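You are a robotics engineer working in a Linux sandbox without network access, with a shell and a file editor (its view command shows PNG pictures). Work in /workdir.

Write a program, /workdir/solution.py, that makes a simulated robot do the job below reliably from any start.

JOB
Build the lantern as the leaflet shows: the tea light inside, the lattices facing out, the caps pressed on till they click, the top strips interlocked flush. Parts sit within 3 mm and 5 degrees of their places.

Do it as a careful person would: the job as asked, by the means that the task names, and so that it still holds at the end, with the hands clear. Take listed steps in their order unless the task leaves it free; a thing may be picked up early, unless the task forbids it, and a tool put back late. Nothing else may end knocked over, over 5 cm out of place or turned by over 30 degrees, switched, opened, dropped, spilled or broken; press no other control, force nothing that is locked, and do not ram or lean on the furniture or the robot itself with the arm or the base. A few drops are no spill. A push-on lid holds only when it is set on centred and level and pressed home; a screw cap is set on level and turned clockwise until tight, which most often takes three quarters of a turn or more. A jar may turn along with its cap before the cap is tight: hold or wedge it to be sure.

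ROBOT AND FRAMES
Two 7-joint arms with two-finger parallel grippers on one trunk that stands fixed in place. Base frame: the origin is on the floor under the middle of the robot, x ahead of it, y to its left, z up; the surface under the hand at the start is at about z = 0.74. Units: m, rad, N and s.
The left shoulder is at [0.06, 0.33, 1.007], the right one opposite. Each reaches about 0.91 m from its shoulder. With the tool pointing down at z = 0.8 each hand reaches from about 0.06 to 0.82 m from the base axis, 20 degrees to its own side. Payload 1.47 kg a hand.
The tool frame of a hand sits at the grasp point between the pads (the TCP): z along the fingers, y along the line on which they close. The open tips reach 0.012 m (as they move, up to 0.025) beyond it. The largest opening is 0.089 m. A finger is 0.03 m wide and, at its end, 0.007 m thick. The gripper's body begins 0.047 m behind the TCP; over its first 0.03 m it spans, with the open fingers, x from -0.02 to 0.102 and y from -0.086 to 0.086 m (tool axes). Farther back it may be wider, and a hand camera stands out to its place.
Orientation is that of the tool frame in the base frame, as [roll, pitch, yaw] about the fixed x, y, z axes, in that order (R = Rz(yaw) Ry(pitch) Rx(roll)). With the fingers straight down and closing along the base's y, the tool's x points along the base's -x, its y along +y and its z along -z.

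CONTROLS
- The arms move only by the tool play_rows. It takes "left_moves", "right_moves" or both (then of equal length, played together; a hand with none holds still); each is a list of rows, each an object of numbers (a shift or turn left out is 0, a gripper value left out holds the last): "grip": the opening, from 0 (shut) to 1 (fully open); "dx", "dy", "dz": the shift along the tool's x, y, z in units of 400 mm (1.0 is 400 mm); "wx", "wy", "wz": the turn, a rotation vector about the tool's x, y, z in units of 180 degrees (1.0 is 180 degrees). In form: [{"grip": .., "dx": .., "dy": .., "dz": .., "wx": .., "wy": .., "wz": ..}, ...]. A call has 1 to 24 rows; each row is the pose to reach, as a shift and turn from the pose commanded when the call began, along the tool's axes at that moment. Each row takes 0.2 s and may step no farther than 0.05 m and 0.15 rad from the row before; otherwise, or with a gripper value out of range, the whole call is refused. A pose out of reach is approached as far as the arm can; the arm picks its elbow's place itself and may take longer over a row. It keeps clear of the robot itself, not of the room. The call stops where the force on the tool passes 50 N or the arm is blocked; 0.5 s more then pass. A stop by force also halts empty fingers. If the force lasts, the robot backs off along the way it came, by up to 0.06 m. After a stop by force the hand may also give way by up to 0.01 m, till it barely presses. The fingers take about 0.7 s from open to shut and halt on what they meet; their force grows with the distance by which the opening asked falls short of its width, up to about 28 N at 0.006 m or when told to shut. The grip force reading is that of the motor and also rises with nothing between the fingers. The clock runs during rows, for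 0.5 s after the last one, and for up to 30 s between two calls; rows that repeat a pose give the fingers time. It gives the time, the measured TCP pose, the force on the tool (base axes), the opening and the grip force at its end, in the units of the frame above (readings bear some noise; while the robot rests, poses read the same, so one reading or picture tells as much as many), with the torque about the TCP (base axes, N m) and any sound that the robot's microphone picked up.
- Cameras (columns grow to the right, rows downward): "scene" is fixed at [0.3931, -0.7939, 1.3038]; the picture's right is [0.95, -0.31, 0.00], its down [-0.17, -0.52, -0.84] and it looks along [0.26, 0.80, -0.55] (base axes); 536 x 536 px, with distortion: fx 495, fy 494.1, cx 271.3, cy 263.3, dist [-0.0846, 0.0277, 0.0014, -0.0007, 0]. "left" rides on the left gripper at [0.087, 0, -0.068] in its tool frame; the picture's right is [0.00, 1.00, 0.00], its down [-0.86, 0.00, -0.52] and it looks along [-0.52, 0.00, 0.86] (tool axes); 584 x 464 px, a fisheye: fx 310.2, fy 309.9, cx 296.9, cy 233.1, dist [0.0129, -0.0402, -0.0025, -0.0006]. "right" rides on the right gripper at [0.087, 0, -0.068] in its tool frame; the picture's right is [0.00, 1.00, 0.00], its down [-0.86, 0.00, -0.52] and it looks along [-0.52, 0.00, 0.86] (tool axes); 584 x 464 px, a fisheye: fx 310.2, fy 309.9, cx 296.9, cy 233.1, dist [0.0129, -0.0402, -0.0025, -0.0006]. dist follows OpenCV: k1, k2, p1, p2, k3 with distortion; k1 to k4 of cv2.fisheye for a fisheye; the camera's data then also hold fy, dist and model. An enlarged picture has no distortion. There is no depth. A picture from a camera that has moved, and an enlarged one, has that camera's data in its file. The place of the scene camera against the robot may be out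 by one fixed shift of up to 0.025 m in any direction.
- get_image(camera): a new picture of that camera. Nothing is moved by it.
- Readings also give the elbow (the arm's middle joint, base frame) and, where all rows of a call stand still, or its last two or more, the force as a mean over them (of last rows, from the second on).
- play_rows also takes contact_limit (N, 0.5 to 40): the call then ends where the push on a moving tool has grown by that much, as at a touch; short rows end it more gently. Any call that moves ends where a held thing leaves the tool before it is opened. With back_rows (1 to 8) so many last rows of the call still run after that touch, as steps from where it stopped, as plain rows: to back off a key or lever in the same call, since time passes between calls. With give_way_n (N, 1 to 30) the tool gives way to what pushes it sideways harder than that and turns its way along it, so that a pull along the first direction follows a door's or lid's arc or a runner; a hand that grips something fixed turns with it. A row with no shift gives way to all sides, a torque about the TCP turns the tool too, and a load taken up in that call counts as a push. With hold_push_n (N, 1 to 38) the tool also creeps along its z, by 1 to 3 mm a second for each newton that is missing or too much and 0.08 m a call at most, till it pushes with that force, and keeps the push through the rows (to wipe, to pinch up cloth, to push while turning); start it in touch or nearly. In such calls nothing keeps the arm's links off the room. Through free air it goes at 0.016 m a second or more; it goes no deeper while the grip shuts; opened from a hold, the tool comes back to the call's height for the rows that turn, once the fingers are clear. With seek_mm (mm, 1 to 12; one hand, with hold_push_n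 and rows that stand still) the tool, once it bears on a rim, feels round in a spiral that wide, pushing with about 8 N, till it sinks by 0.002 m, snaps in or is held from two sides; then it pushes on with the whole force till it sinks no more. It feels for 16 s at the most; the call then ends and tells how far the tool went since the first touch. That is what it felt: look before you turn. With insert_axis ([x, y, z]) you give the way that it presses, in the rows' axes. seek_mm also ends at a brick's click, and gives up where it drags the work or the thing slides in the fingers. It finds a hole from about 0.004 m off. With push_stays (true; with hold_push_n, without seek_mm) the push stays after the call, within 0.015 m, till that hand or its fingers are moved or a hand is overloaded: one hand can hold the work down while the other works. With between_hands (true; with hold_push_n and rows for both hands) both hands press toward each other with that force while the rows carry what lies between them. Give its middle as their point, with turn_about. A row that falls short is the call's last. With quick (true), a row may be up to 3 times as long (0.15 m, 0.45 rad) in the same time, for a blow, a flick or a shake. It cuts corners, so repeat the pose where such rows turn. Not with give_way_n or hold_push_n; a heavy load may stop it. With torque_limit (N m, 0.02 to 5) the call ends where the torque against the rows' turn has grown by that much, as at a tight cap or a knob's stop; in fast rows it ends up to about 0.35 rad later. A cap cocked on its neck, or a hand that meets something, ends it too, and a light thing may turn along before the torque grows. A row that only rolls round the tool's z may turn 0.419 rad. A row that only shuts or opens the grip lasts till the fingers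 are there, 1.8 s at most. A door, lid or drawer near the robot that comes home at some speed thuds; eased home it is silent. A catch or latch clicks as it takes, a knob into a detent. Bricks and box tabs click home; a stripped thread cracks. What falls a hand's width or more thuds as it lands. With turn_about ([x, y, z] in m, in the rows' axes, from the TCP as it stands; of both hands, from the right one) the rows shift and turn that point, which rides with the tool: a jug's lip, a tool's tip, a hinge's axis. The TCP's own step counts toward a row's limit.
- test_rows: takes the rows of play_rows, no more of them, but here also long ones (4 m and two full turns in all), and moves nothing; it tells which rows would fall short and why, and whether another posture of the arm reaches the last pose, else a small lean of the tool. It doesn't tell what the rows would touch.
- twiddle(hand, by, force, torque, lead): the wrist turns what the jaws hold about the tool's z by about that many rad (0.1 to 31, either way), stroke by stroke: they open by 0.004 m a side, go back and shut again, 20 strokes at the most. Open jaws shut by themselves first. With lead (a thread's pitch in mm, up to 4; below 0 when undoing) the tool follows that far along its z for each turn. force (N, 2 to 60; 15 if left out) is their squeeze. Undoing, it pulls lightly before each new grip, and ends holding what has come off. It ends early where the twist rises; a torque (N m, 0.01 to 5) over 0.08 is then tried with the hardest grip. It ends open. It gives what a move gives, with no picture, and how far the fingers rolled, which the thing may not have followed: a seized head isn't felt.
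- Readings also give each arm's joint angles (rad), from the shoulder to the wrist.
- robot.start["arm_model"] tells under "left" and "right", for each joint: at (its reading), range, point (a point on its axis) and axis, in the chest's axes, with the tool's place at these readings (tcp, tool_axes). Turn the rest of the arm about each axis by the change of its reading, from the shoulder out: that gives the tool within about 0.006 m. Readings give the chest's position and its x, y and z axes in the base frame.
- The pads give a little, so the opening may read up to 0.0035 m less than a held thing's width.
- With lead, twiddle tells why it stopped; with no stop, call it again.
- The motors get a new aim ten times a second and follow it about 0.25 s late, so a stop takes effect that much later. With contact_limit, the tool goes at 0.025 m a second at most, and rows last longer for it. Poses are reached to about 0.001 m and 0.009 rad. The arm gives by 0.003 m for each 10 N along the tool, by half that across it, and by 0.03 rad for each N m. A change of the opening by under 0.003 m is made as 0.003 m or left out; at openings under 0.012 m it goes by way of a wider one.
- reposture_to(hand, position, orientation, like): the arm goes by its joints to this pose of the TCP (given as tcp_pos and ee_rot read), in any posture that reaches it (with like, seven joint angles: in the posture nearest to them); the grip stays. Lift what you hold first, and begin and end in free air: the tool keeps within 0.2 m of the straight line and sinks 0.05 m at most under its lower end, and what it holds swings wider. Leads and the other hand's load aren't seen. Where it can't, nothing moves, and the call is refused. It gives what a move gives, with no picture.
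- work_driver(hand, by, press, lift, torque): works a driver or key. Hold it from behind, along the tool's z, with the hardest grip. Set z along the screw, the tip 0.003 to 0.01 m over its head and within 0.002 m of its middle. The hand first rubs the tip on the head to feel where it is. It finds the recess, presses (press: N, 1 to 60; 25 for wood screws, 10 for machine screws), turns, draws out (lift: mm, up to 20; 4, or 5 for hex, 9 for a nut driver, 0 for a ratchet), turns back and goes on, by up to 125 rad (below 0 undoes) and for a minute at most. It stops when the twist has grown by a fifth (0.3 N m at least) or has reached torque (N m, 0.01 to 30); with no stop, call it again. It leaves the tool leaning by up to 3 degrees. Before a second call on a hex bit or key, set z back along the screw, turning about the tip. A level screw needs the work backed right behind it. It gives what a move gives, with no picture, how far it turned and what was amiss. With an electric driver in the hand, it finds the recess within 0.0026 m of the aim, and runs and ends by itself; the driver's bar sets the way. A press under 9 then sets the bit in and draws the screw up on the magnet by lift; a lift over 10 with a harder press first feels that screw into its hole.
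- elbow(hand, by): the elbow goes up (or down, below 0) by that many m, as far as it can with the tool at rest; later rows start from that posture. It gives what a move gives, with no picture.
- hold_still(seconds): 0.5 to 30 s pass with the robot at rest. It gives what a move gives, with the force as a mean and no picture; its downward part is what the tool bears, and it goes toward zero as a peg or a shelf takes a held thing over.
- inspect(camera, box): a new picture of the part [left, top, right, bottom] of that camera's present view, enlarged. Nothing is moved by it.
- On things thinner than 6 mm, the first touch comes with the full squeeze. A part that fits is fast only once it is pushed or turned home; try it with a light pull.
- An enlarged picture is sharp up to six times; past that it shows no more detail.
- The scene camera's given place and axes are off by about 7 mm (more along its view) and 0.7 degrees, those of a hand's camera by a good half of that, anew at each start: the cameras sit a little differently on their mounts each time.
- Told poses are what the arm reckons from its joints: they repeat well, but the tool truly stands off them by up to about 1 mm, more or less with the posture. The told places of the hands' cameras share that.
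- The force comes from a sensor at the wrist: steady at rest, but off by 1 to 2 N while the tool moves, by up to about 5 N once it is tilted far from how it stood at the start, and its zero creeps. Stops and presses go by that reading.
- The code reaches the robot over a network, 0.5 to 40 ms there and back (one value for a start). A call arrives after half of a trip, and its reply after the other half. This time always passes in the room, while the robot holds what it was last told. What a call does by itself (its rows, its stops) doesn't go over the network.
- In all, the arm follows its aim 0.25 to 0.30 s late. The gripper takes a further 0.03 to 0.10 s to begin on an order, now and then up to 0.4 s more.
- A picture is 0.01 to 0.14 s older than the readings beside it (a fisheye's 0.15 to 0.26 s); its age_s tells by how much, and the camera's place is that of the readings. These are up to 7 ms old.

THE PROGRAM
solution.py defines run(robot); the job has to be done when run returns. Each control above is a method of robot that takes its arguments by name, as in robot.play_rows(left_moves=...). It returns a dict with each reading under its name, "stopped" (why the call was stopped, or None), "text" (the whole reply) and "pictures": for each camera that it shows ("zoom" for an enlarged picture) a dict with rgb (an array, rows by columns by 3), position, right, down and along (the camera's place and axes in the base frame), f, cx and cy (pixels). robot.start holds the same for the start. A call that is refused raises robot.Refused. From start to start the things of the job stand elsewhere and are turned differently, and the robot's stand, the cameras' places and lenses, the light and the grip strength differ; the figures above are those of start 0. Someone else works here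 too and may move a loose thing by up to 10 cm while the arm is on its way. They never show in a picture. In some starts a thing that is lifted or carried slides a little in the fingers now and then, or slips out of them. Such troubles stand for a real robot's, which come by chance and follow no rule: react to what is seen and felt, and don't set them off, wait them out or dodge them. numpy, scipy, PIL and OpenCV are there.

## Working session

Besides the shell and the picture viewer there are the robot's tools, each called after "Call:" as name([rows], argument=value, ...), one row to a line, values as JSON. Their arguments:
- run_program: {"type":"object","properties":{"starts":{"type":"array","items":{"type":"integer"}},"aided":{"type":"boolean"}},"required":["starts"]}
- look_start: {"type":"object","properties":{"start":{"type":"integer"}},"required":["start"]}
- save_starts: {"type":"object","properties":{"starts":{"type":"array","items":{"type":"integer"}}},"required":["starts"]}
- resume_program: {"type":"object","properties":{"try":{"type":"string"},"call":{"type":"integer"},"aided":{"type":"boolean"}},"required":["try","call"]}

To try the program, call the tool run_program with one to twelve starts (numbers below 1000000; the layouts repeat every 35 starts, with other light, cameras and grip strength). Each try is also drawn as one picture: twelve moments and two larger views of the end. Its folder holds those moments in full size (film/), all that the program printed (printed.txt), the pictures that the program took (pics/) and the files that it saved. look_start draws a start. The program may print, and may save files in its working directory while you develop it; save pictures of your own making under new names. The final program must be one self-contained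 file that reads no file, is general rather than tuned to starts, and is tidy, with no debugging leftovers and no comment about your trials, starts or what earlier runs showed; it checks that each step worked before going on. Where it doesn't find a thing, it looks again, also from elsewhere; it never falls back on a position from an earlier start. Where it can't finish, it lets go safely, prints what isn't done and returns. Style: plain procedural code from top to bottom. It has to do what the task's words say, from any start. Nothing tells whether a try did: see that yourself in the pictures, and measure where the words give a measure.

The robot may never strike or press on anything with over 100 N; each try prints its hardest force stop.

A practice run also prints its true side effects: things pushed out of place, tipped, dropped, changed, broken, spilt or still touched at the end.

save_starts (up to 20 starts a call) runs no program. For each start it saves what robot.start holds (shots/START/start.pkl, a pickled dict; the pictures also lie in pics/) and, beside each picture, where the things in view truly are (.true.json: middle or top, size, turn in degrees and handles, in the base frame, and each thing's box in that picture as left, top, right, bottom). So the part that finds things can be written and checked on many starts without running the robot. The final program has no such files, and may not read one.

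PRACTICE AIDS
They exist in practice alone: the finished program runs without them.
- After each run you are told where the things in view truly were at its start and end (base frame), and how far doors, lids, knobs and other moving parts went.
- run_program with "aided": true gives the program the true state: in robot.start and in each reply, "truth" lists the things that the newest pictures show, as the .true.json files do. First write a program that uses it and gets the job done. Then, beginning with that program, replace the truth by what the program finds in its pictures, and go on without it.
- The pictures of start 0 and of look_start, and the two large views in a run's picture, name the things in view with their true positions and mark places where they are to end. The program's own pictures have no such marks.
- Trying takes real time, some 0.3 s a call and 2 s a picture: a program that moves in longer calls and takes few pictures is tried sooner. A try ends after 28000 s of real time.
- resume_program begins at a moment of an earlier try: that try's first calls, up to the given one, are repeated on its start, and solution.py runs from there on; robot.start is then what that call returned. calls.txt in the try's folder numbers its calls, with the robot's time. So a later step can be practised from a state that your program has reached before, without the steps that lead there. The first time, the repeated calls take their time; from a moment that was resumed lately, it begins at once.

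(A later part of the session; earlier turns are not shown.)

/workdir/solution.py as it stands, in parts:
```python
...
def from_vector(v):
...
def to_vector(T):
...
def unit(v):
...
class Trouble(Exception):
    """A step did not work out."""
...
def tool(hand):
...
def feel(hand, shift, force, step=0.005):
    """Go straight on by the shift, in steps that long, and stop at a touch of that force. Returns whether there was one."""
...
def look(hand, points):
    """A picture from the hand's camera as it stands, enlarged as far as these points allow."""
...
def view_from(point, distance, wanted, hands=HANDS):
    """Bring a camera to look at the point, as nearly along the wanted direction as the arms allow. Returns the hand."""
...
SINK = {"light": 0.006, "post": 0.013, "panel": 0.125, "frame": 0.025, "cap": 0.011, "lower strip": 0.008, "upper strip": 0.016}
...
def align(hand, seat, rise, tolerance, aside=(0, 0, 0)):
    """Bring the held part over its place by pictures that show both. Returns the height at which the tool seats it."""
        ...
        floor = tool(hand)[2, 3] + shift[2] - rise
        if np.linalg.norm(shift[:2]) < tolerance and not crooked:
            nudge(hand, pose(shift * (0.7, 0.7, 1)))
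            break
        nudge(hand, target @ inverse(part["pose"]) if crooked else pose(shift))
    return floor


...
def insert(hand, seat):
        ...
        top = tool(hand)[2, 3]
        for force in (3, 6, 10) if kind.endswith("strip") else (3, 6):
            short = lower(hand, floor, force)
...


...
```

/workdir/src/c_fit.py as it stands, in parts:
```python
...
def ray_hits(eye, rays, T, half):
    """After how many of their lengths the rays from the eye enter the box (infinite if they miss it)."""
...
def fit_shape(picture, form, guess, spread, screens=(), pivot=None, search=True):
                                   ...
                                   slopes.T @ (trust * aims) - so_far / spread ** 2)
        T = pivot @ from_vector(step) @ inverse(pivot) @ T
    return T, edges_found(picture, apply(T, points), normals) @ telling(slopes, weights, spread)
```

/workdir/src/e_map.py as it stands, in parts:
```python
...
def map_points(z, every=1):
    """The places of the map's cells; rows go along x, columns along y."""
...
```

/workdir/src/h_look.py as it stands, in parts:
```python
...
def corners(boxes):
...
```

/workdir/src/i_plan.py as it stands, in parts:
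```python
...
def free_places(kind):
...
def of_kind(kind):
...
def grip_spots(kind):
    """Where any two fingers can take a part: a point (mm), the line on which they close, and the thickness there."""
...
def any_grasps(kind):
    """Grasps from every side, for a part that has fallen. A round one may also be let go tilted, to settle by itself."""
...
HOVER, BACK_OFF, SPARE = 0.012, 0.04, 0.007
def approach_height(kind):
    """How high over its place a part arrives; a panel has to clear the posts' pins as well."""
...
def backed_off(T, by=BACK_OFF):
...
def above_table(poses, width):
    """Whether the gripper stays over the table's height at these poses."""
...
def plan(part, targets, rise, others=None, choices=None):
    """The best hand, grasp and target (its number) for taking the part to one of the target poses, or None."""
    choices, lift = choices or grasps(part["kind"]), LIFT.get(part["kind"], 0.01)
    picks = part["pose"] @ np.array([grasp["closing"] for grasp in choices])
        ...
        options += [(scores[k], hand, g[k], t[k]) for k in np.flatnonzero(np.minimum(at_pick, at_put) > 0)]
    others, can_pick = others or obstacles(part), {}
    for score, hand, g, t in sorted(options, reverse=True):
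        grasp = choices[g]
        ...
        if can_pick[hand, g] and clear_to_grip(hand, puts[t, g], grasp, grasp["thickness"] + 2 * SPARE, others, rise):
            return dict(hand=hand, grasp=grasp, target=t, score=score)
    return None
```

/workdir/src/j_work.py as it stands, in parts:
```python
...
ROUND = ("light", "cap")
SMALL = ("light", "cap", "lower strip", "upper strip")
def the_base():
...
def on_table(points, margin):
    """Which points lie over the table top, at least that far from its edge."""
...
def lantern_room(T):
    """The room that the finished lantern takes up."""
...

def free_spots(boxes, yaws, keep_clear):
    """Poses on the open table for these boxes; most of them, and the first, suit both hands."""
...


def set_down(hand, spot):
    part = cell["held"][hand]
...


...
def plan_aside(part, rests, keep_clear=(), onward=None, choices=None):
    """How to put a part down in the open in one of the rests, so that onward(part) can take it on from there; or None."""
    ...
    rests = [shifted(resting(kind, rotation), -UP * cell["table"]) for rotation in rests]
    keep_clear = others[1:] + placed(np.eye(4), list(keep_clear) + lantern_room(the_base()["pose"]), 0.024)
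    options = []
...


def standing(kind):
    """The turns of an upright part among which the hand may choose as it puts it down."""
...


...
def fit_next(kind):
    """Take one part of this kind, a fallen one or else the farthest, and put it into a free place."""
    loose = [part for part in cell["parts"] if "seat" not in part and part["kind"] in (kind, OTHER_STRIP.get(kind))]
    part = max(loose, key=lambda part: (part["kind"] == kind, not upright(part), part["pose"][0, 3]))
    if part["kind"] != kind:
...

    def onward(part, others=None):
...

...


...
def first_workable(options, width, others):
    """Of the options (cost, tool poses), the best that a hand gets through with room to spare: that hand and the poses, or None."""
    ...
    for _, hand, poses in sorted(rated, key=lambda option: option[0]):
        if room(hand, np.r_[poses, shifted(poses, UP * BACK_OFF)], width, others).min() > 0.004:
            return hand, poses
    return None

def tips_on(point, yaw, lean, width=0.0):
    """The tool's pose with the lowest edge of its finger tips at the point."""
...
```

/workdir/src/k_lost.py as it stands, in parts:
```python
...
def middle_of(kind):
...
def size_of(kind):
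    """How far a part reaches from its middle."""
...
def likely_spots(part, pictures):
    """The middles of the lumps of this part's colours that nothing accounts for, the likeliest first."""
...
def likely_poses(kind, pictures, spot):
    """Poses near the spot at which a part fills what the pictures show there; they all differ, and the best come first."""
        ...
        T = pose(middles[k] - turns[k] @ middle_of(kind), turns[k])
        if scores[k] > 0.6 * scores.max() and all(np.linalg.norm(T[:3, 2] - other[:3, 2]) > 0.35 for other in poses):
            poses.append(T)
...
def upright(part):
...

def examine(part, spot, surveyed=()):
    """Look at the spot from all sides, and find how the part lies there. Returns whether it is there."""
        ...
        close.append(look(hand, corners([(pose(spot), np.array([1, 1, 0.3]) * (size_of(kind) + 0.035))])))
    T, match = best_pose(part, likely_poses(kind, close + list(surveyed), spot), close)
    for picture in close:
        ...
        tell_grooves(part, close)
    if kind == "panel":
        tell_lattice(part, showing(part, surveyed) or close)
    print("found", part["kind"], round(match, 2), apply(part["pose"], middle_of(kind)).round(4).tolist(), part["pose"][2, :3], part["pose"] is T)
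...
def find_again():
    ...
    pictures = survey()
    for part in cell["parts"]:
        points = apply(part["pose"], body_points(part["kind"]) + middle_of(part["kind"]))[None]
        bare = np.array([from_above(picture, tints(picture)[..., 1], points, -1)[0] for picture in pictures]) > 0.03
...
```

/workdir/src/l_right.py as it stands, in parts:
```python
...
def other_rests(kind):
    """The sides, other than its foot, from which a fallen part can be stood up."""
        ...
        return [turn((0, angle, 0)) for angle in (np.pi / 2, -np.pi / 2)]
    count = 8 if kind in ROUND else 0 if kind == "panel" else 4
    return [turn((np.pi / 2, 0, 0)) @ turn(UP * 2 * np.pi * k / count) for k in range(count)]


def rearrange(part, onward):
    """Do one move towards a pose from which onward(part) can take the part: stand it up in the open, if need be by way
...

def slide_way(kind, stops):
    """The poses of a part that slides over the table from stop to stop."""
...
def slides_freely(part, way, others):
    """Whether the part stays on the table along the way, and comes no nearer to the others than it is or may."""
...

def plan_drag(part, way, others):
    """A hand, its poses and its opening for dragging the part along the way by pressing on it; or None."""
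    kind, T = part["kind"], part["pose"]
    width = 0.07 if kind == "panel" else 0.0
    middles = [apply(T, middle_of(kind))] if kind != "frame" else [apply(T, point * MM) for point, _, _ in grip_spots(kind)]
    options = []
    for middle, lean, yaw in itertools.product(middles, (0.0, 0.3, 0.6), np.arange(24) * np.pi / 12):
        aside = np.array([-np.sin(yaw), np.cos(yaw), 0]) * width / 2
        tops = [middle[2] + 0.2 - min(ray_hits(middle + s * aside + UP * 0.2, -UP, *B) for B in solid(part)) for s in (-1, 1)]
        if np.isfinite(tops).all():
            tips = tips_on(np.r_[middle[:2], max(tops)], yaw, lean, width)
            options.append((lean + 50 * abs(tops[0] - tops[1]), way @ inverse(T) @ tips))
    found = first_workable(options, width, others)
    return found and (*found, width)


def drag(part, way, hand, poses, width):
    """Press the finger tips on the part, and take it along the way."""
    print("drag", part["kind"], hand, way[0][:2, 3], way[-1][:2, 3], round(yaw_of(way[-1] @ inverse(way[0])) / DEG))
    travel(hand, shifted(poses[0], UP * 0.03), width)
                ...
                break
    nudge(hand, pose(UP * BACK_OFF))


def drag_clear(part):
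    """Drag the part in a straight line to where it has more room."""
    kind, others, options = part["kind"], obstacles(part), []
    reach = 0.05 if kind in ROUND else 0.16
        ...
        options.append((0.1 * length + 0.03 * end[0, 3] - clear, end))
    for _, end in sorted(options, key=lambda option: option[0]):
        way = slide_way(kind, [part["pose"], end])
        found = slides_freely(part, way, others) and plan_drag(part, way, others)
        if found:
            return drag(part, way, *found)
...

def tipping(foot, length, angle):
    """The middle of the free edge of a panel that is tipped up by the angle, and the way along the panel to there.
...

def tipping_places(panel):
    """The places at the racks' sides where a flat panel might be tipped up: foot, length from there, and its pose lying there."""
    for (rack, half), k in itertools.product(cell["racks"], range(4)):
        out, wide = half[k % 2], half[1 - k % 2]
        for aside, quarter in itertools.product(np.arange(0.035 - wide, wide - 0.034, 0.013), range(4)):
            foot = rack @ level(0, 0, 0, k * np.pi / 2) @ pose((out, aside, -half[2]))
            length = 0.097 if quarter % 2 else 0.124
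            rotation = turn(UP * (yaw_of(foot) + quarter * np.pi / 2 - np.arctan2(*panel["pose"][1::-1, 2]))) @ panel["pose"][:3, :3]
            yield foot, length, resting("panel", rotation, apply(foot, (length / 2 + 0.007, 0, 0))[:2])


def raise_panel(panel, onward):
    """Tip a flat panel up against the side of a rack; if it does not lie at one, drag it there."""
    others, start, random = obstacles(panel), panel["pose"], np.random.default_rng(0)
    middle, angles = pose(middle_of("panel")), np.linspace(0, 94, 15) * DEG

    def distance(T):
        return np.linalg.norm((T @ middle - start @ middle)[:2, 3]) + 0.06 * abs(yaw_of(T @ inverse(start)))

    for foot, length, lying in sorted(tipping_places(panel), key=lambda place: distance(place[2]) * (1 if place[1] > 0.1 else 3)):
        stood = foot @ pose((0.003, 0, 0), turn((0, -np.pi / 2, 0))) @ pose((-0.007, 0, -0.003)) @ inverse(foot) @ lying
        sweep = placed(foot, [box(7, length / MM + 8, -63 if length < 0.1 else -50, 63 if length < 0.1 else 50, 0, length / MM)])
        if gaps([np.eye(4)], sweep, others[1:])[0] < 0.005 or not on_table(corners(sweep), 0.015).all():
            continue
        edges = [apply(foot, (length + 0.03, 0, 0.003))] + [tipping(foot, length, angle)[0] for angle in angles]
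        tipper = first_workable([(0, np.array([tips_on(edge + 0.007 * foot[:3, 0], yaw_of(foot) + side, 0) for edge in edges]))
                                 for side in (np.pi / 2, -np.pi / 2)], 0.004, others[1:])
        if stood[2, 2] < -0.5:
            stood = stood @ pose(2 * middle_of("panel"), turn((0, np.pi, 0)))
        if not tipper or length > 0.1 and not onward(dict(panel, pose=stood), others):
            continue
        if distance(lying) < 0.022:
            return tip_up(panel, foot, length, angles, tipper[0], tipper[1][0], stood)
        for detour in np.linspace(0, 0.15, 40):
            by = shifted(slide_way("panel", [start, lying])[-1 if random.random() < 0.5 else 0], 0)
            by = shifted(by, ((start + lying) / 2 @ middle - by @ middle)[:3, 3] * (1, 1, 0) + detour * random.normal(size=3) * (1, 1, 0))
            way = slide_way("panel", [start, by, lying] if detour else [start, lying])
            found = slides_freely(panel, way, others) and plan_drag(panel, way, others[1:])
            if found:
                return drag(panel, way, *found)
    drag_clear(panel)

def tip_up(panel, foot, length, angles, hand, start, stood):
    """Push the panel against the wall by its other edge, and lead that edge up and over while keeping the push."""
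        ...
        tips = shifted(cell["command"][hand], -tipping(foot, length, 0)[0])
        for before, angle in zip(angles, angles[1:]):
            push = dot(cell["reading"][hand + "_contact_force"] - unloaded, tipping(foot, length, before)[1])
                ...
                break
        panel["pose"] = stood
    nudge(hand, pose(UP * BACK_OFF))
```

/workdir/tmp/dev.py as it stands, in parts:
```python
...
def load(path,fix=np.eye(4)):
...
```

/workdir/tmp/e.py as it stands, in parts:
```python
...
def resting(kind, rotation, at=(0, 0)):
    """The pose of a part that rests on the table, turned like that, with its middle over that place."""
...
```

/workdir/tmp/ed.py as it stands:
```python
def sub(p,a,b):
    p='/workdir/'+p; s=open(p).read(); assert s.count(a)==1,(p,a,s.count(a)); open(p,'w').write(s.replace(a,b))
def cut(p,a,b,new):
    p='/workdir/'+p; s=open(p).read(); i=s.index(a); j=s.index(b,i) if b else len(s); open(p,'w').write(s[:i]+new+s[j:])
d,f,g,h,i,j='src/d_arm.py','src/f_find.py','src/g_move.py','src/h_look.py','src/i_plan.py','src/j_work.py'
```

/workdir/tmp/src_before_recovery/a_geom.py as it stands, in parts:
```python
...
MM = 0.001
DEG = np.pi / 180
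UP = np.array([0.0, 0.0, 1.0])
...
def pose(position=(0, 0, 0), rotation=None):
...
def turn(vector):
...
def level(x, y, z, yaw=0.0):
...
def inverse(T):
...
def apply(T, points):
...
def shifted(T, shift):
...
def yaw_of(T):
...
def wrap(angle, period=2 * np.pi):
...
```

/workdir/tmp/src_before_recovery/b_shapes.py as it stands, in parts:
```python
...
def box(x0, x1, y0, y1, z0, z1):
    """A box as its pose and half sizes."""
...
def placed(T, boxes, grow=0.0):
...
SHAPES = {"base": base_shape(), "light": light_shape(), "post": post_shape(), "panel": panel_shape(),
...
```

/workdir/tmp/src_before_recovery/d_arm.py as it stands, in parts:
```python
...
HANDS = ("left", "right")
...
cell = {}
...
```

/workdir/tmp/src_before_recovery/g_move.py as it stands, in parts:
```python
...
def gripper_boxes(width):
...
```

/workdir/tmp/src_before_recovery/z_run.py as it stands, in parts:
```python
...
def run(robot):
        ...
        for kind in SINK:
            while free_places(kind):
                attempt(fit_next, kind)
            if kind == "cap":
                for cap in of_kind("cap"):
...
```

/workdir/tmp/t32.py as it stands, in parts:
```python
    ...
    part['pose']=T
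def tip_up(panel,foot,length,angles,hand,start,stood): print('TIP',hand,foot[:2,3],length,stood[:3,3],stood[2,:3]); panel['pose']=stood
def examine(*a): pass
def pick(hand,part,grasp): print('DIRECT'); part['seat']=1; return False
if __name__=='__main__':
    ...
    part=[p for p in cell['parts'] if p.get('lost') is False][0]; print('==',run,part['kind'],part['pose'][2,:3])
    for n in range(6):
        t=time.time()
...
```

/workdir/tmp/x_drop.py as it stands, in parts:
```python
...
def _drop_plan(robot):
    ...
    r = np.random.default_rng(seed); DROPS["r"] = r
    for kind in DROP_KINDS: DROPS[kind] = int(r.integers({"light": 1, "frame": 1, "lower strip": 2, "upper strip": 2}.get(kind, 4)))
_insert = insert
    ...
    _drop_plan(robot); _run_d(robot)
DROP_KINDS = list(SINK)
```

```bash
cd /workdir && cat /tmp/bash_jobs.1000/f2719cb9801e/std*; for r in 019_start79 020_start82 023_start115 023_start127; do timeout -s INT 60 python3 -u -W ignore tmp/t32.py $r 2>&1 | grep -v '^    [a-z~^]\|^      ' | tail -12; done
```

```text
DRAG left [0.51 0.4  0.75] [0.43 0.38 0.75] 18 0.0
   t 0.9
DRAG left [0.43 0.38 0.74] [0.43 0.34 0.74] 9 0.0
   t 7.1
DRAG left [0.43 0.34 0.74] [0.43 0.38 0.74] 9 0.0
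   t 6.9
DRAG left [0.43 0.38 0.74] [0.43 0.34 0.74] 9 0.0
   t 7.2
DRAG left [0.43 0.34 0.74] [0.43 0.38 0.74] 9 0.0
   t 6.9
DRAG left [0.43 0.38 0.74] [0.43 0.34 0.74] 9 0.0
   t 7.1
   t 58.2
Traceback (most recent call last):
  File "/workdir/tmp/t32.py", line 17, in <module>
  File "/workdir/src/j_work.py", line 317, in fit_next
  File "/workdir/src/l_right.py", line 30, in rearrange
  File "/workdir/src/l_right.py", line 149, in raise_panel
  File "/workdir/src/l_right.py", line 66, in plan_drag
  File "/workdir/src/j_work.py", line 338, in first_workable
  File "/workdir/src/g_move.py", line 53, in room
  File "/workdir/src/g_move.py", line 35, in gaps
    A, a = np.asarray(poses)[:, None] @ np.array([T for T, _ in boxes]), np.array([half for _, half in boxes])
KeyboardInterrupt
== 023_start115 post [-0.22  0.97 -0.12]
ASIDE left [0.44 0.36 0.75] [0. 1. 0.] cost 0.27003570517957254 pick z [-0.08 -0.24 -0.97] put z [ 0. -0. -1.]
   t 9.0
ASIDE right [ 0.44 -0.05  0.75] [0. 0. 1.] cost 0.1250035551005609 pick z [ 0.    0.5  -0.87] put z [-0.61  0.61 -0.5 ]
   t 4.2
post left -0.0 2
DIRECT
   t 0.0
   t 59.6
Traceback (most recent call last):
  File "/workdir/tmp/t32.py", line 17, in <module>
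  File "/workdir/src/j_work.py", line 317, in fit_next
  File "/workdir/src/l_right.py", line 24, in rearrange
  File "/workdir/src/j_work.py", line 276, in plan_aside
  File "/workdir/src/i_plan.py", line 173, in plan
  File "/workdir/src/i_plan.py", line 135, in clear_to_grip
  File "/workdir/src/g_move.py", line 53, in room
  File "/workdir/src/g_move.py", line 37, in gaps
KeyboardInterrupt
```

```bash
cd /workdir && cat >> tmp/t13.py <<'EOF'
def topview(extra=(),S=900):
    im=np.zeros((int(0.8*S),int(1.3*S),3),np.uint8)
    def px(p): return np.round(np.c_[(0.75-p[:,1])*S,(1.0-p[:,0])*S]).astype(np.int32)
    g=map_points(0)[cell['area']][:,:2]; cv2.fillConvexPoly(im,cv2.convexHull(px(g)),(40,70,50))
    def draw(B,c): cv2.polylines(im,[cv2.convexHull(px(corners([B])))],True,c,1,cv2.LINE_AA)
    for B in cell['fixtures']: draw(B,(200,200,200))
    for p in cell['parts']:
        for B in solid(p): draw(B,(255,160,60) if 'seat' not in p else (120,160,255))
    for B,c in extra: draw(B,c)
    return im
EOF
cat > tmp/t33.py <<'EOF'
exec(open('tmp/t32.py').read().split("if __name__")[0])
import collections
ims=[]
for run in sys.argv[1:]:
    cell.update(pickle.load(open(f'tmp/fallen_{run}.pkl','rb')))
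    panel=[p for p in cell['parts'] if p.get('lost') is False][0]
    T=panel['pose']; up=T[:3,1]*np.sign(T[2,1]); panel['pose']=resting('panel',Rotation.align_vectors([UP],[up])[0].as_matrix()@T[:3,:3],apply(T,middle_of('panel'))[:2])
    others=obstacles(panel); C=collections.Counter(); extra=[]; angles=np.linspace(0, 94, 15) * DEG
    free=free_places('panel')
    for foot,length,lying in tipping_places(panel):
        stood = foot @ pose((0.003, 0, 0), turn((0, -np.pi / 2, 0))) @ pose((-0.007, 0, -0.003)) @ inverse(foot) @ lying
        sweep = placed(foot, [box(7, length / MM + 8, -63 if length < 0.1 else -50, 63 if length < 0.1 else 50, 0, length / MM)])
        if gaps([np.eye(4)], sweep, others[1:])[0] < 0.005 or not on_table(corners(sweep), 0.015).all(): C['room']+=1; continue
        edges = [apply(foot, (length + 0.03, 0, 0.003))] + [tipping(foot, length, angle)[0] for angle in angles]
        tipper = first_workable([(0, np.array([tips_on(edge + 0.007 * foot[:3, 0], yaw_of(foot) + side, 0) for edge in edges])) for side in (np.pi / 2, -np.pi / 2)], 0.004, others[1:])
        if not tipper: C['hand']+=1; extra.append((sweep[0],(255,0,0))); continue
        if stood[2, 2] < -0.5: stood = stood @ pose(2 * middle_of("panel"), turn((0, np.pi, 0)))
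        if length>0.1 and not plan(dict(panel,pose=stood),[the_base()["pose"] @ seat for _, seat in free], approach_height('panel'), others): C['onward']+=1; extra.append((sweep[0],(255,255,0))); print(stood[:3,3],stood[2,:3]); continue
        C['ok']+=1; extra.append((sweep[0],(0,255,0)))
    print(C); ims.append(topview(extra,700))
Image.fromarray(np.hstack(ims)).save('tmp/m.png')
EOF
python3 -W ignore tmp/t33.py 019_start79 020_start82 | tail -12
```

```text
Counter({'room': 204, 'hand': 26, 'ok': 26})
Counter({'room': 236, 'ok': 20})
```

View /workdir/tmp/m.png

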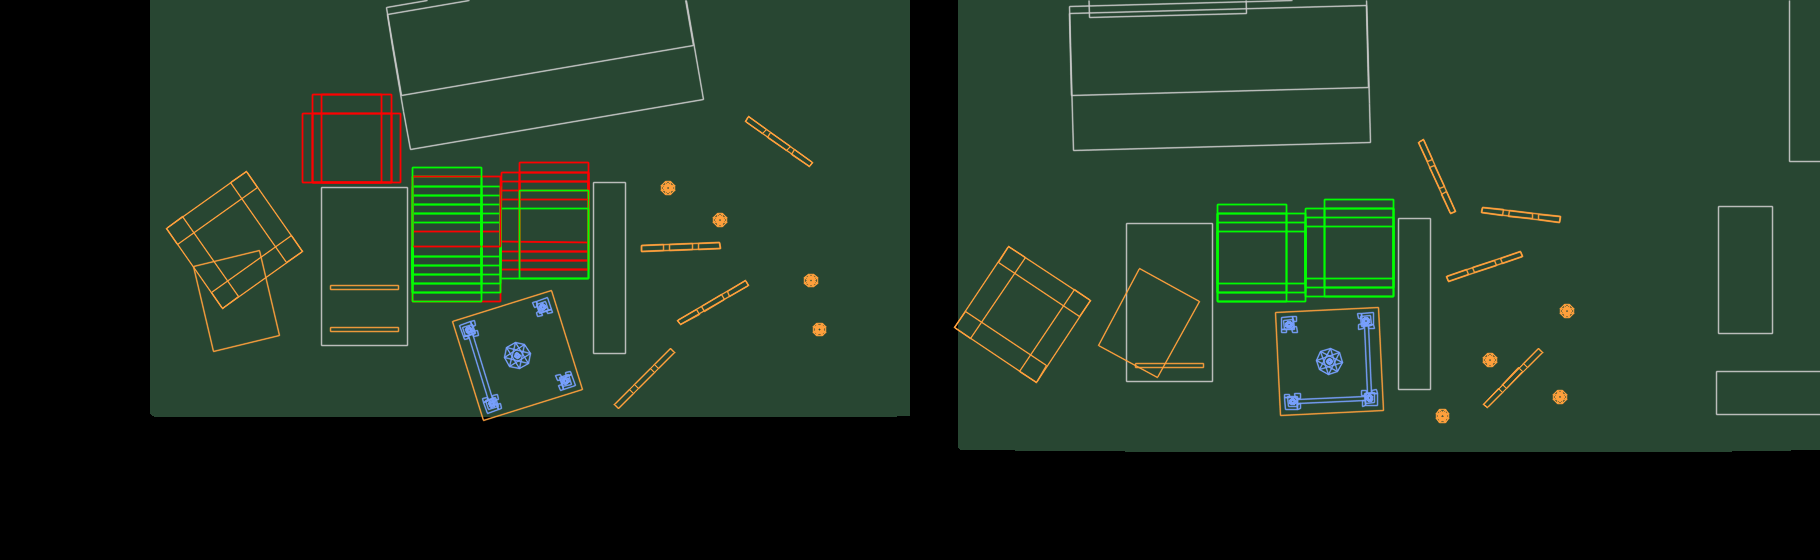

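```bash
cd /workdir && cat > tmp/e.py <<'EOF'
exec(open('tmp/ed.py').read())
l='src/l_right.py'
cut(l,'def rearrange','def slide_way','''def lies_flat(part):
    """Whether this is a panel that lies flat on the table."""
    return part["kind"] == "panel" and abs(part["pose"][2, 1]) > np.cos(0.3 * DEG) and part["pose"][2, 3] < cell["table"] + 0.004


def holds(part, choices):
    """Those of the grasps for which the fingers have room where the part lies; more room costs less."""
    picks = part["pose"] @ np.array([grasp["closing"] for grasp in choices])
    others, found = obstacles(part), []
    for k in np.flatnonzero((picks[:, 2, 2] < -0.45) & above_table(picks, choices[0]["thickness"])):
        boxes = gripper_boxes(choices[k]["width"])
        clear = gaps([picks[k], backed_off(picks[k])], boxes, others[1:]).min()
        if clear > 1.5 * MM:
            found.append(dict(choices[k], cost=choices[k]["cost"] + 60 * max(0.005 - clear, 0)))
    return found


def rearrange(part, onward):
    """Do one move towards a pose from which onward(part) can take the part: stand it up in the open, if need be by way
    of another side; raise a flat panel against a rack; or else drag the part away from what hems it in."""
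    kind = part["kind"]
    chosen = plan_aside(part, standing(kind), onward=onward) if upright(part) else None
    choices = any_grasps(kind)
    now = holds(part, choices)

    def stand_up(part, others):
        return plan(part, [resting(kind, turn(UP * yaw), part["pose"][:2, 3]) for yaw in np.arange(8) * np.pi / 4], HOVER, others, choices)

    if now and not chosen:
        chosen = plan_aside(part, standing(kind), onward=onward, choices=now)
    if now and not chosen and kind != "panel":
        chosen = plan_aside(part, other_rests(kind), onward=stand_up, choices=now)
    if chosen:
        set_aside(part, chosen)
    elif lies_flat(part):
        raise_panel(part, onward)
    else:
        drag_clear(part)


''')
sub(l,'''    count = 8 if kind in ROUND else 0 if kind == "panel" else 4
''','''    count = 8 if kind in ROUND else 4
''')
cut(l,'def plan_drag','def drag(','''def plan_drag(part, way, others):
    """A hand, its poses and its opening for dragging the part along the way by pressing on it; or None.
    Spread fingers keep a panel from turning as it likes."""
    kind, T = part["kind"], part["pose"]
    middles = [apply(T, middle_of(kind))] if kind != "frame" else [apply(T, point * MM) for point, _, _ in grip_spots(kind)]
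    for width in (0.07, 0.035) * (kind == "panel") + (0.0,):
        options = []
        for middle, lean, yaw in itertools.product(middles, (0.0, 0.3, 0.6), np.arange(12) * np.pi / 6):
            aside = np.array([-np.sin(yaw), np.cos(yaw), 0]) * width / 2
            tops = [middle[2] + 0.2 - min(ray_hits(middle + s * aside + UP * 0.2, -UP, *B) for B in solid(part)) for s in (-1, 1)]
            if np.isfinite(tops).all():
                options.append((lean + 50 * abs(tops[0] - tops[1]), way @ inverse(T) @ tips_on(np.r_[middle[:2], max(tops)], yaw, lean, width)))
        found = first_workable(options, width, others[1:])
        if found:
            return (*found, width)
    return None


''')
sub(l,'''                break
    nudge(hand, pose(UP * BACK_OFF))


def drag_clear''','''                break
    nudge(hand, pose(UP * BACK_OFF))
    examine(part, apply(part["pose"], middle_of(part["kind"])))


def drag_clear''')
sub(l,'''        panel["pose"] = stood
    nudge(hand, pose(UP * BACK_OFF))
''','''        panel["pose"] = stood
    nudge(hand, pose(UP * BACK_OFF))
    examine(panel, apply(panel["pose"], middle_of("panel")))
''')
sub(l,'''    for _, end in sorted(options, key=lambda option: option[0]):
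        way = slide_way(kind, [part["pose"], end])
        found = slides_freely(part, way, others) and plan_drag(part, way, others)
        if found:''','''    ways = (slide_way(kind, [part["pose"], end]) for _, end in sorted(options, key=lambda option: option[0]))
    for way in itertools.islice((way for way in ways if slides_freely(part, way, others)), 25):
        found = plan_drag(part, way, others)
        if found:''')
cut(l,'def tipping_places','def tip_up','''def tipping_places(panel):
    """The places at the racks' sides where a flat panel might be tipped up, the handiest first:
    foot, the panel's length from there, its pose lying there, and how far off that is."""
    found, middle = [], pose(middle_of("panel"))
    for (rack, half), k in itertools.product(cell["racks"], range(4)):
        out, wide = half[k % 2], half[1 - k % 2]
        for aside, quarter in itertools.product(np.arange(0.025 - wide, wide - 0.024, 0.015), range(4)):
            foot = rack @ level(0, 0, 0, k * np.pi / 2) @ pose((out, aside, -half[2]))
            length, angle = 0.097 if quarter % 2 else 0.124, wrap(yaw_of(foot) + quarter * np.pi / 2 - np.arctan2(*panel["pose"][1::-1, 2]))
            lying = resting("panel", turn(UP * angle) @ panel["pose"][:3, :3], apply(foot, (length / 2 + 0.007, 0, 0))[:2])
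            if abs(angle) <= np.pi / 2:
                found.append((foot, length, lying, np.linalg.norm(((lying - panel["pose"]) @ middle)[:2, 3]) + 0.06 * abs(angle)))
    return sorted(found, key=lambda place: place[3] * (1 if place[1] > 0.1 else 4))


def plan_raising(panel, onward, others):
    """Where a flat panel can be tipped up, how, and how it gets there past the others (None if it lies there); or None."""
    start, middle, random = panel["pose"], pose(middle_of("panel")), np.random.default_rng(0)
    for foot, length, lying, distance in tipping_places(panel):
        half_width = 50 if length > 0.1 else 63
        sweep = placed(foot, [box(7, length / MM + 8, -half_width, half_width, 0, length / MM)])
        if gaps([np.eye(4)], sweep, others[1:])[0] < 0.005 or not on_table(corners(sweep), 0.004).all():
            continue
        stood = foot @ pose((0.003, 0, 0), turn((0, -np.pi / 2, 0))) @ pose((-0.007, 0, -0.003)) @ inverse(foot) @ lying
        if stood[2, 2] < -0.5:
            stood = stood @ pose(2 * middle_of("panel"), turn((0, np.pi, 0)))
        edges = [apply(foot, (length + 0.03, 0, 0.003))] + [tipping(foot, length, angle)[0] for angle in TIPPING]
        tipper = first_workable([(0, np.array([tips_on(edge + 0.007 * foot[:3, 0], yaw_of(foot) + side, 0) for edge in edges]))
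                                 for side in (np.pi / 2, -np.pi / 2)], 0.004, others[1:])
        if not tipper or length > 0.1 and not onward(dict(panel, pose=stood), others):
            continue
        found = dict(foot=foot, length=length, hand=tipper[0], start=tipper[1][0], stood=stood, room=placed(np.eye(4), sweep, 0.02), drag=None)
        if distance < 0.022:
            return found
        halfway = [shifted(T, ((start + lying) / 2 @ middle - T @ middle)[:3, 3] + np.r_[random.normal(0, detour, 2), 0])
                   for detour in np.linspace(0.01, 0.15, 30) for T in (start, lying)]
        ways = (slide_way("panel", [start, *by, lying]) for by in [[]] + [[T] for T in halfway])
        for way in itertools.islice((way for way in ways if slides_freely(panel, way, others)), 2):
            how = plan_drag(panel, way, others)
            if how:
                path = [B for T in way[::4] for B in placed(T, SHAPES["panel"]["boxes"], 0.012)]
                return dict(found, room=found["room"] + path, drag=(way, *how))
    return None


def raise_panel(panel, onward):
    """Do one move towards tipping a flat panel up at a rack: clear its way, drag it there, or tip it."""
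    movable = [part for part in cell["parts"] if part["kind"] in SMALL + ("frame",) and "seat" not in part]
    found = plan_raising(panel, onward, obstacles(panel))
    if found is None:
        found = plan_raising(panel, onward, obstacles(panel, *movable))
        if found is None:
            return drag_clear(panel)
        part = min(movable, key=lambda part: gaps([np.eye(4)], solid(part), found["room"])[0])
        return set_aside(part, plan_aside(part, standing(part["kind"]), found["room"]))
    if found["drag"]:
        return drag(panel, *found["drag"])
    return tip_up(panel, *(found[name] for name in ("foot", "length", "hand", "start", "stood")))


''')
sub(l,'def tip_up(panel, foot, length, angles, hand, start, stood)','def tip_up(panel, foot, length, hand, start, stood)')
sub(l,'zip(angles, angles[1:])','zip(TIPPING, TIPPING[1:])')
sub(l,'def tipping(foot','TIPPING = np.linspace(0, 94, 15) * DEG\n\n\ndef tipping(foot')
sub(j,'''        if room(hand, np.r_[poses, shifted(poses, UP * BACK_OFF)], width, others).min() > 0.004:
''','''        if all(room(hand, some, width, others).min() > 0.004 for some in (poses[-1:], poses[:1], poses, shifted(poses, UP * BACK_OFF))):
''')
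sub(i,'''    others, can_pick = others or obstacles(part), {}
''','''    others, can_pick, misses = others or obstacles(part), {}, 0
''')
sub(i,'''            return dict(hand=hand, grasp=grasp, target=t, score=score)
''','''            return dict(hand=hand, grasp=grasp, target=t, score=score)
        misses += can_pick[hand, g]
        if misses > patience:
            break
''')
sub(i,'''    choices, lift = choices or grasps''','''    patience = 40 if choices else 2000
    choices, lift = choices or grasps''')
sub(j,'''    """Take one part of this kind, a fallen one or else the farthest, and put it into a free place."""''',
'''    """Put a part of this kind into a free place: fallen ones first, as they may be in the way, then the farthest."""''')
sub(j,'(part["kind"] == kind, not upright(part), part["pose"][0, 3])','(part["kind"] == kind, not lies_flat(part), not upright(part), part["pose"][0, 3])')
EOF
python3 tmp/e.py; sed -i 's/def tip_up(panel,foot,length,angles,hand/def tip_up(panel,foot,length,hand/; s/for n in range(6)/for n in range(8)/; s/if any(p.get(.seat.) is 1 for p in cell\[.parts.\]): break/if part.get("seat") is 1: break/' tmp/t32.py; sed -i "s/def pick(hand,part,grasp): print('DIRECT'); part\['seat'\]=1; return False/def pick(hand,part,grasp):\n    name,seat=[x for x in free_places(part['kind'])][0]; print('DIRECT'); part.update(seat=seat,place=name,pose=the_base()['pose']@seat); return False/; s/if part.get(\"seat\") is 1: break/if 'seat' in part: break/" tmp/t32.py; for r in 019_start79 020_start82 023_start115 023_start127; do timeout -s INT 120 python3 -u -W ignore tmp/t32.py $r 2>&1 | grep -v '^    [a-z~^]\|^      ' | tail -22; done
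```

```text
== 019_start79 panel [0.06 0.98 0.17]
DRAG left [0.51 0.4  0.75] [0.43 0.38 0.75] 18 0.0
   t 0.9
panel left -0.0 3
DIRECT
   t 0.0
panel left -0.0 3
DIRECT
   t 0.0
   t 5.5
Traceback (most recent call last):
  File "/workdir/tmp/t32.py", line 18, in <module>
  File "/workdir/src/j_work.py", line 317, in fit_next
  File "/workdir/src/l_right.py", line 48, in rearrange
  File "/workdir/src/l_right.py", line 189, in raise_panel
  File "/workdir/tmp/t32.py", line 2, in set_aside
TypeError: 'NoneType' object is not subscriptable
== 020_start82 panel [ 0.62 -0.75 -0.25]
DRAG left [0.49 0.44 0.82] [0.63 0.52 0.82] 33 0.0
   t 2.1
DRAG left [0.62 0.52 0.74] [0.64 0.55 0.74] 10 0.0
   t 0.5
DRAG left [0.64 0.55 0.74] [0.66 0.59 0.74] 9 0.0
   t 0.5
DRAG left [0.66 0.59 0.74] [0.64 0.55 0.74] 9 0.0
   t 0.7
DRAG left [0.64 0.55 0.74] [0.66 0.59 0.74] 9 0.0
   t 0.6
DRAG left [0.66 0.59 0.74] [0.64 0.55 0.74] 9 0.0
   t 0.7
DRAG left [0.64 0.55 0.74] [0.66 0.59 0.74] 9 0.0
   t 0.6
DRAG left [0.66 0.59 0.74] [0.64 0.55 0.74] 9 0.0
   t 0.7
== 023_start115 post [-0.22  0.97 -0.12]
ASIDE left [0.44 0.36 0.75] [0. 1. 0.] cost 0.34509412989643096 pick z [-0.08 -0.24 -0.97] put z [ 0. -0. -1.]
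   t 7.7
ASIDE right [ 0.44 -0.05  0.75] [0. 0. 1.] cost 0.1250035551005609 pick z [ 0.    0.5  -0.87] put z [-0.61  0.61 -0.5 ]
   t 4.7
post left -0.0 2
DIRECT
   t 0.0
== 023_start127 light [ 0.41 -0.7   0.59]
ASIDE right [0.44 0.21 0.76] [ 0.71 -0.71  0.  ] cost 0.5037811906854954 pick z [ 0.12 -0.42 -0.9 ] put z [-0.25  0.17 -0.95]
   t 7.2
ASIDE left [0.44 0.19 0.74] [0. 0. 1.] cost 0.42000000000000004 pick z [-0.    0.64 -0.77] put z [ 0.11  0.41 -0.91]
   t 3.1
light right -0.0 0
DIRECT
   t 0.0
```

```bash
cd /workdir && cat > tmp/t33.py <<'EOF'
exec(open('tmp/t32.py').read().split("if __name__")[0])
ims=[]
for run,n in (('019_start79',3),('020_start82',1)):
    cell.update(pickle.load(open(f'tmp/fallen_{run}.pkl','rb')))
    panel=[p for p in cell['parts'] if p.get('lost') is False][0]
    for _ in range(n): fit_next('panel')
    print(lies_flat(panel),panel['pose'][2])
    free=free_places('panel')
    onward=lambda part,others=None: plan(part, [the_base()["pose"] @ seat for _, seat in free], approach_height('panel'), others)
    movable = [part for part in cell["parts"] if part["kind"] in SMALL + ("frame",) and "seat" not in part]
    found = plan_raising(panel, onward, obstacles(panel,*movable)); extra=[]
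    if found:
        extra=[(B,(0,255,0)) for B in found['room']]
        fr=of_kind('frame')[0]; others=obstacles(fr)
        keep=others[1:] + placed(np.eye(4), list(found['room']) + lantern_room(the_base()["pose"]), 0.024)
        S=free_spots(SHAPES['frame']['boxes'],np.arange(8)*np.pi/4,keep); print(len(S), plan(fr,[fr['pose']],HOVER) is not None)
        extra+=[((T,np.full(3,0.003)),(255,0,0)) for T in S]
    ims.append(topview(extra,700))
Image.fromarray(np.hstack(ims)).save('tmp/m.png')
EOF
python3 -W ignore tmp/t33.py | tail -12
```

```text
DRAG left [0.51 0.4  0.75] [0.43 0.38 0.75] 18 0.0
panel left -0.0 3
DIRECT
panel left -0.0 3
DIRECT
True [0.   1.   0.   0.74]
0 True
DRAG left [0.49 0.44 0.82] [0.63 0.52 0.82] 33 0.0
False [-0.   -1.    0.    0.74]
40 True
```

View /workdir/tmp/m.png

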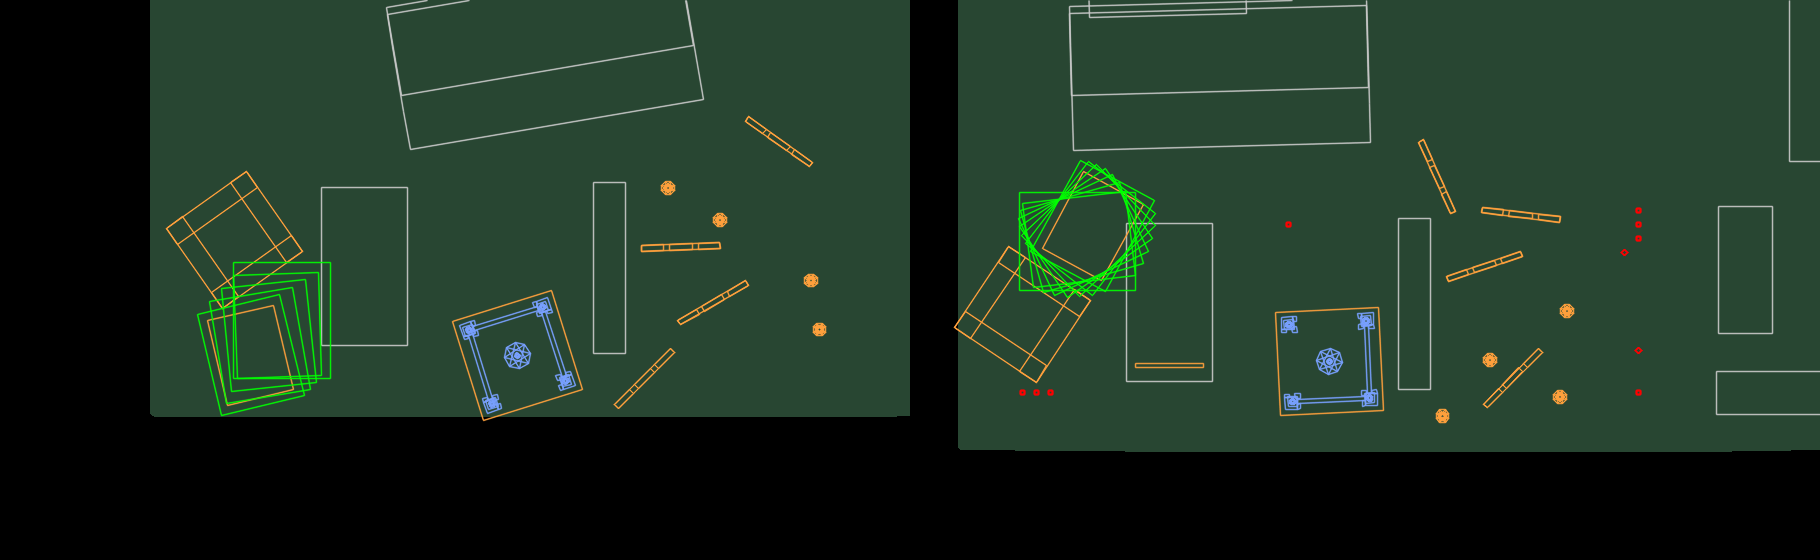

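```bash
cd /workdir && cat > tmp/e.py <<'EOF'
exec(open('tmp/ed.py').read())
l='src/l_right.py'
cut(j,'def free_spots','def set_down','''def free_spots(boxes, yaws, keep_clear, margin):
    """Poses on the open table for these boxes; most of them, and the first, suit both hands."""
    spots = np.array([level(x, y, cell["table"], yaw) for x in np.arange(0.3, 0.76, 0.02) for y in np.arange(-0.45, 0.7, 0.02) for yaw in yaws])
    spots = spots[on_table(corners(boxes) @ spots[:, :3, :3].transpose(0, 2, 1) + spots[:, None, :3, 3], margin / 2).all(axis=1)]
    spots = spots[gaps(spots, boxes, keep_clear) > margin]
    reach = np.max([np.linalg.norm(spots[:, :2, 3] - cell["shoulder"][hand][:2], axis=1) for hand in HANDS], axis=0)
    return spots[np.argsort(reach)[np.unique((np.arange(120) / 120) ** 2 * len(spots) // 1).astype(int)[:len(spots)]]]


''')
cut(j,'''    keep_clear = others[1:] + placed''','def standing','''    shape_there, yaws = placed(rests[0], SHAPES[kind]["boxes"]), np.arange(1 if kind in ROUND and rests[0][2, 2] > 0.9 else 8) * np.pi / 4
    for margin in (0.026, 0.008):
        options = []
        busy = others[1:] + placed(np.eye(4), list(keep_clear) + lantern_room(the_base()["pose"]), margin)
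        for spot in free_spots(shape_there, yaws, busy, margin):
            first = plan(part, spot @ rests, HOVER, others, choices)
            target = first and spot @ rests[first["target"]]
            then = first and (onward(dict(part, pose=target), others) if onward else dict(score=0))
            if then:
                options.append(dict(first, score=first["score"] + then["score"], spot=target))
            if len(options) == 8:
                break
        if options:
            return max(options, key=lambda option: option["score"])
    return None


''')
EOF
python3 tmp/e.py; sed -i 's/print(lies_flat(panel),panel\[.pose.\]\[2\])/print(lies_flat(panel),panel["pose"][2].tolist(),cell["table"]); continue/; /^Image/d' tmp/t33.py; python3 -W ignore tmp/t33.py;  for r in 019_start79 ; do timeout -s INT 120 python3 -u -W ignore tmp/t32.py $r 2>&1 | grep -v '^    [a-z~^]\|^      ' | tail -22; done
```

```text
DRAG left [0.51 0.4  0.75] [0.43 0.38 0.75] 18 0.0
panel left -0.0 3
DIRECT
panel left -0.0 3
DIRECT
True [6.804332459209256e-12, 1.0000000000073521, 1.435880429832398e-11, 0.74379043821556] 0.740790438215208
DRAG left [0.49 0.44 0.82] [0.63 0.52 0.82] 33 0.0
False [-2.0117267727842e-06, -0.9999853761661501, 5.123524118929394e-06, 0.7445955927685775] 0.7415955390713305
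== 019_start79 panel [0.06 0.98 0.17]
DRAG left [0.51 0.4  0.75] [0.43 0.38 0.75] 18 0.0
   t 0.9
panel left -0.0 3
DIRECT
   t 0.0
panel left -0.0 3
DIRECT
   t 0.0
ASIDE left [0.68 0.01 0.74] [0. 0. 1.] cost -0.0 pick z [ 0.  0. -1.] put z [ 0.  0. -1.]
   t 6.5
DRAG left [0.43 0.38 0.74] [0.48 0.35 0.74] 15 -13.52964046074016
   t 1.2
TIP left [0.54 0.29] 0.097 [0.48 0.29 0.79] [1. 0. 0.]
   t 0.5
ASIDE left [0.46 0.19 0.74] [0. 0. 1.] cost 0.14342857142857143 pick z [-0.5   0.   -0.87] put z [-0.   -0.87 -0.5 ]
   t 2.0
panel left -0.0 3
DIRECT
   t 0.0
```

```bash
cd /workdir && cat > tmp/e.py <<'EOF'
exec(open('tmp/ed.py').read())
l='src/l_right.py';k='src/k_lost.py'
sub('src/c_fit.py','        T = pivot @ from_vector(step) @ inverse(pivot) @ T\n','        T = from_vector(to_vector(pivot @ from_vector(step) @ inverse(pivot) @ T))\n')
cut(k,'def examine','    T, match = best_pose','''def examine(part, surveyed=()):
    """Look from all sides at where the part should be, and find how it lies there. Returns whether it is there."""
    kind, close = part["kind"], []
    spot = apply(part["pose"], middle_of(kind))
    part["lost"] = False
    try:
        for way in np.arange(4) * np.pi / 2 + cell["surveys"]:
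            hand = view_from(spot, 0.2 + 0.6 * size_of(kind), (0.6 * np.cos(way), 0.6 * np.sin(way), -1))
            close.append(look(hand, corners([(pose(spot), np.array([1, 1, 0.3]) * (size_of(kind) + 0.035))])))
    finally:
        part["lost"] = True
''')
cut(k,'''    for part in cell["parts"]:
        if part.get("lost") and not any''',None,'''    for part in [part for part in cell["parts"] if part.get("lost")]:
        for spot in likely_spots(part, pictures)[:2]:
            part["pose"] = likely_poses(part["kind"], pictures, spot)[0]
            if examine(part, pictures):
                break
        else:
            raise Trouble("the %s is not to be found" % part["kind"])
''')
sub(k,'if scores[k] > 0.6 * scores.max() and','if scores[k] > scores.max() - 0.4 * max(scores.max(), 0.3) and')
sub(j,'examine(part, apply(part["pose"], middle_of(part["kind"])))','examine(part)')
sub(l,'examine(part, apply(part["pose"], middle_of(part["kind"])))','examine(part)')
sub(l,'examine(panel, apply(panel["pose"], middle_of("panel")))','examine(panel)')
sub('src/z_run.py','''            while free_places(kind):
                attempt(fit_next, kind)
''','''            for _ in range(25):
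                if free_places(kind):
                    attempt(fit_next, kind)
            if free_places(kind):
                raise Trouble("not every %s is in its place" % kind)
''')
# panels: past the pins with care
cut(j,'''    if kind == "panel":
        align(hand, seat, approach_height(kind), 0.003)''','''        for force in (3, 6, 10)''','''    ahead, first_grip = unit(np.cross(tool(hand)[:3, 1], UP)), None
    for x, y in ((0, 0), (0, 0), (1.3, 0), (-1.3, 0), (0, 1.2), (0, -1.2), (2.3, 0), (-2.3, 0), (3.5, 0), (-3.5, 0)):
        aside, top = (x * ahead + y * tool(hand)[:3, 1]) * MM, tool(hand)[2, 3]
        if kind == "panel":
            align(hand, seat, approach_height(kind), 0.003, aside)
            first_grip = part["grip"] if first_grip is None else first_grip
            if np.linalg.norm(to_vector(inverse(first_grip) @ part["grip"])[3:]) > 8 * DEG:
                break
            if feel(hand, UP * (SINK[kind] + HOVER / 2 - approach_height(kind)), 3, 0.002):
                print("  pin touched")
                feel(hand, UP * (top - tool(hand)[2, 3]), 8)
                continue
        floor = align(hand, seat, SINK[kind] + HOVER * (0.5 if kind == "panel" else 0.7), 0.001, aside)
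''')
sub(j,'''        if np.linalg.norm(shift[:2]) < tolerance and not crooked:
            nudge(hand, pose(shift * (0.7, 0.7, 1)))
            break
        nudge(hand, target @ inverse(part["pose"]) if crooked else pose(shift))
''','''        sink = UP * min(shift[2] + 0.003, 0)
        there = np.linalg.norm(shift[:2]) < tolerance and not crooked
        nudge(hand, shifted(target @ inverse(part["pose"]) if crooked else pose(shift * ((0.7, 0.7, 1) if there else 1)), -sink))
        if sink.any() and feel(hand, sink, 3, 0.002) or there:
            break
''')
sub('tmp/x_drop.py','for kind in DROP_KINDS:','for kind in DROP_SETS[seed % len(DROP_SETS)]:')
sub('tmp/x_drop.py','DROP_KINDS = list(SINK)','DROP_SETS = [["light", "cap", "upper strip"], ["post", "frame", "lower strip"], ["panel", "cap"]]')
EOF
python3 tmp/e.py && bash tmp/build.sh tmp/x_main.py tmp/x_drop.py tmp/x_trace.py tmp/x_log.py && python3 -m pyflakes solution.py 2>/dev/null | head
```

```text
(no output)
```

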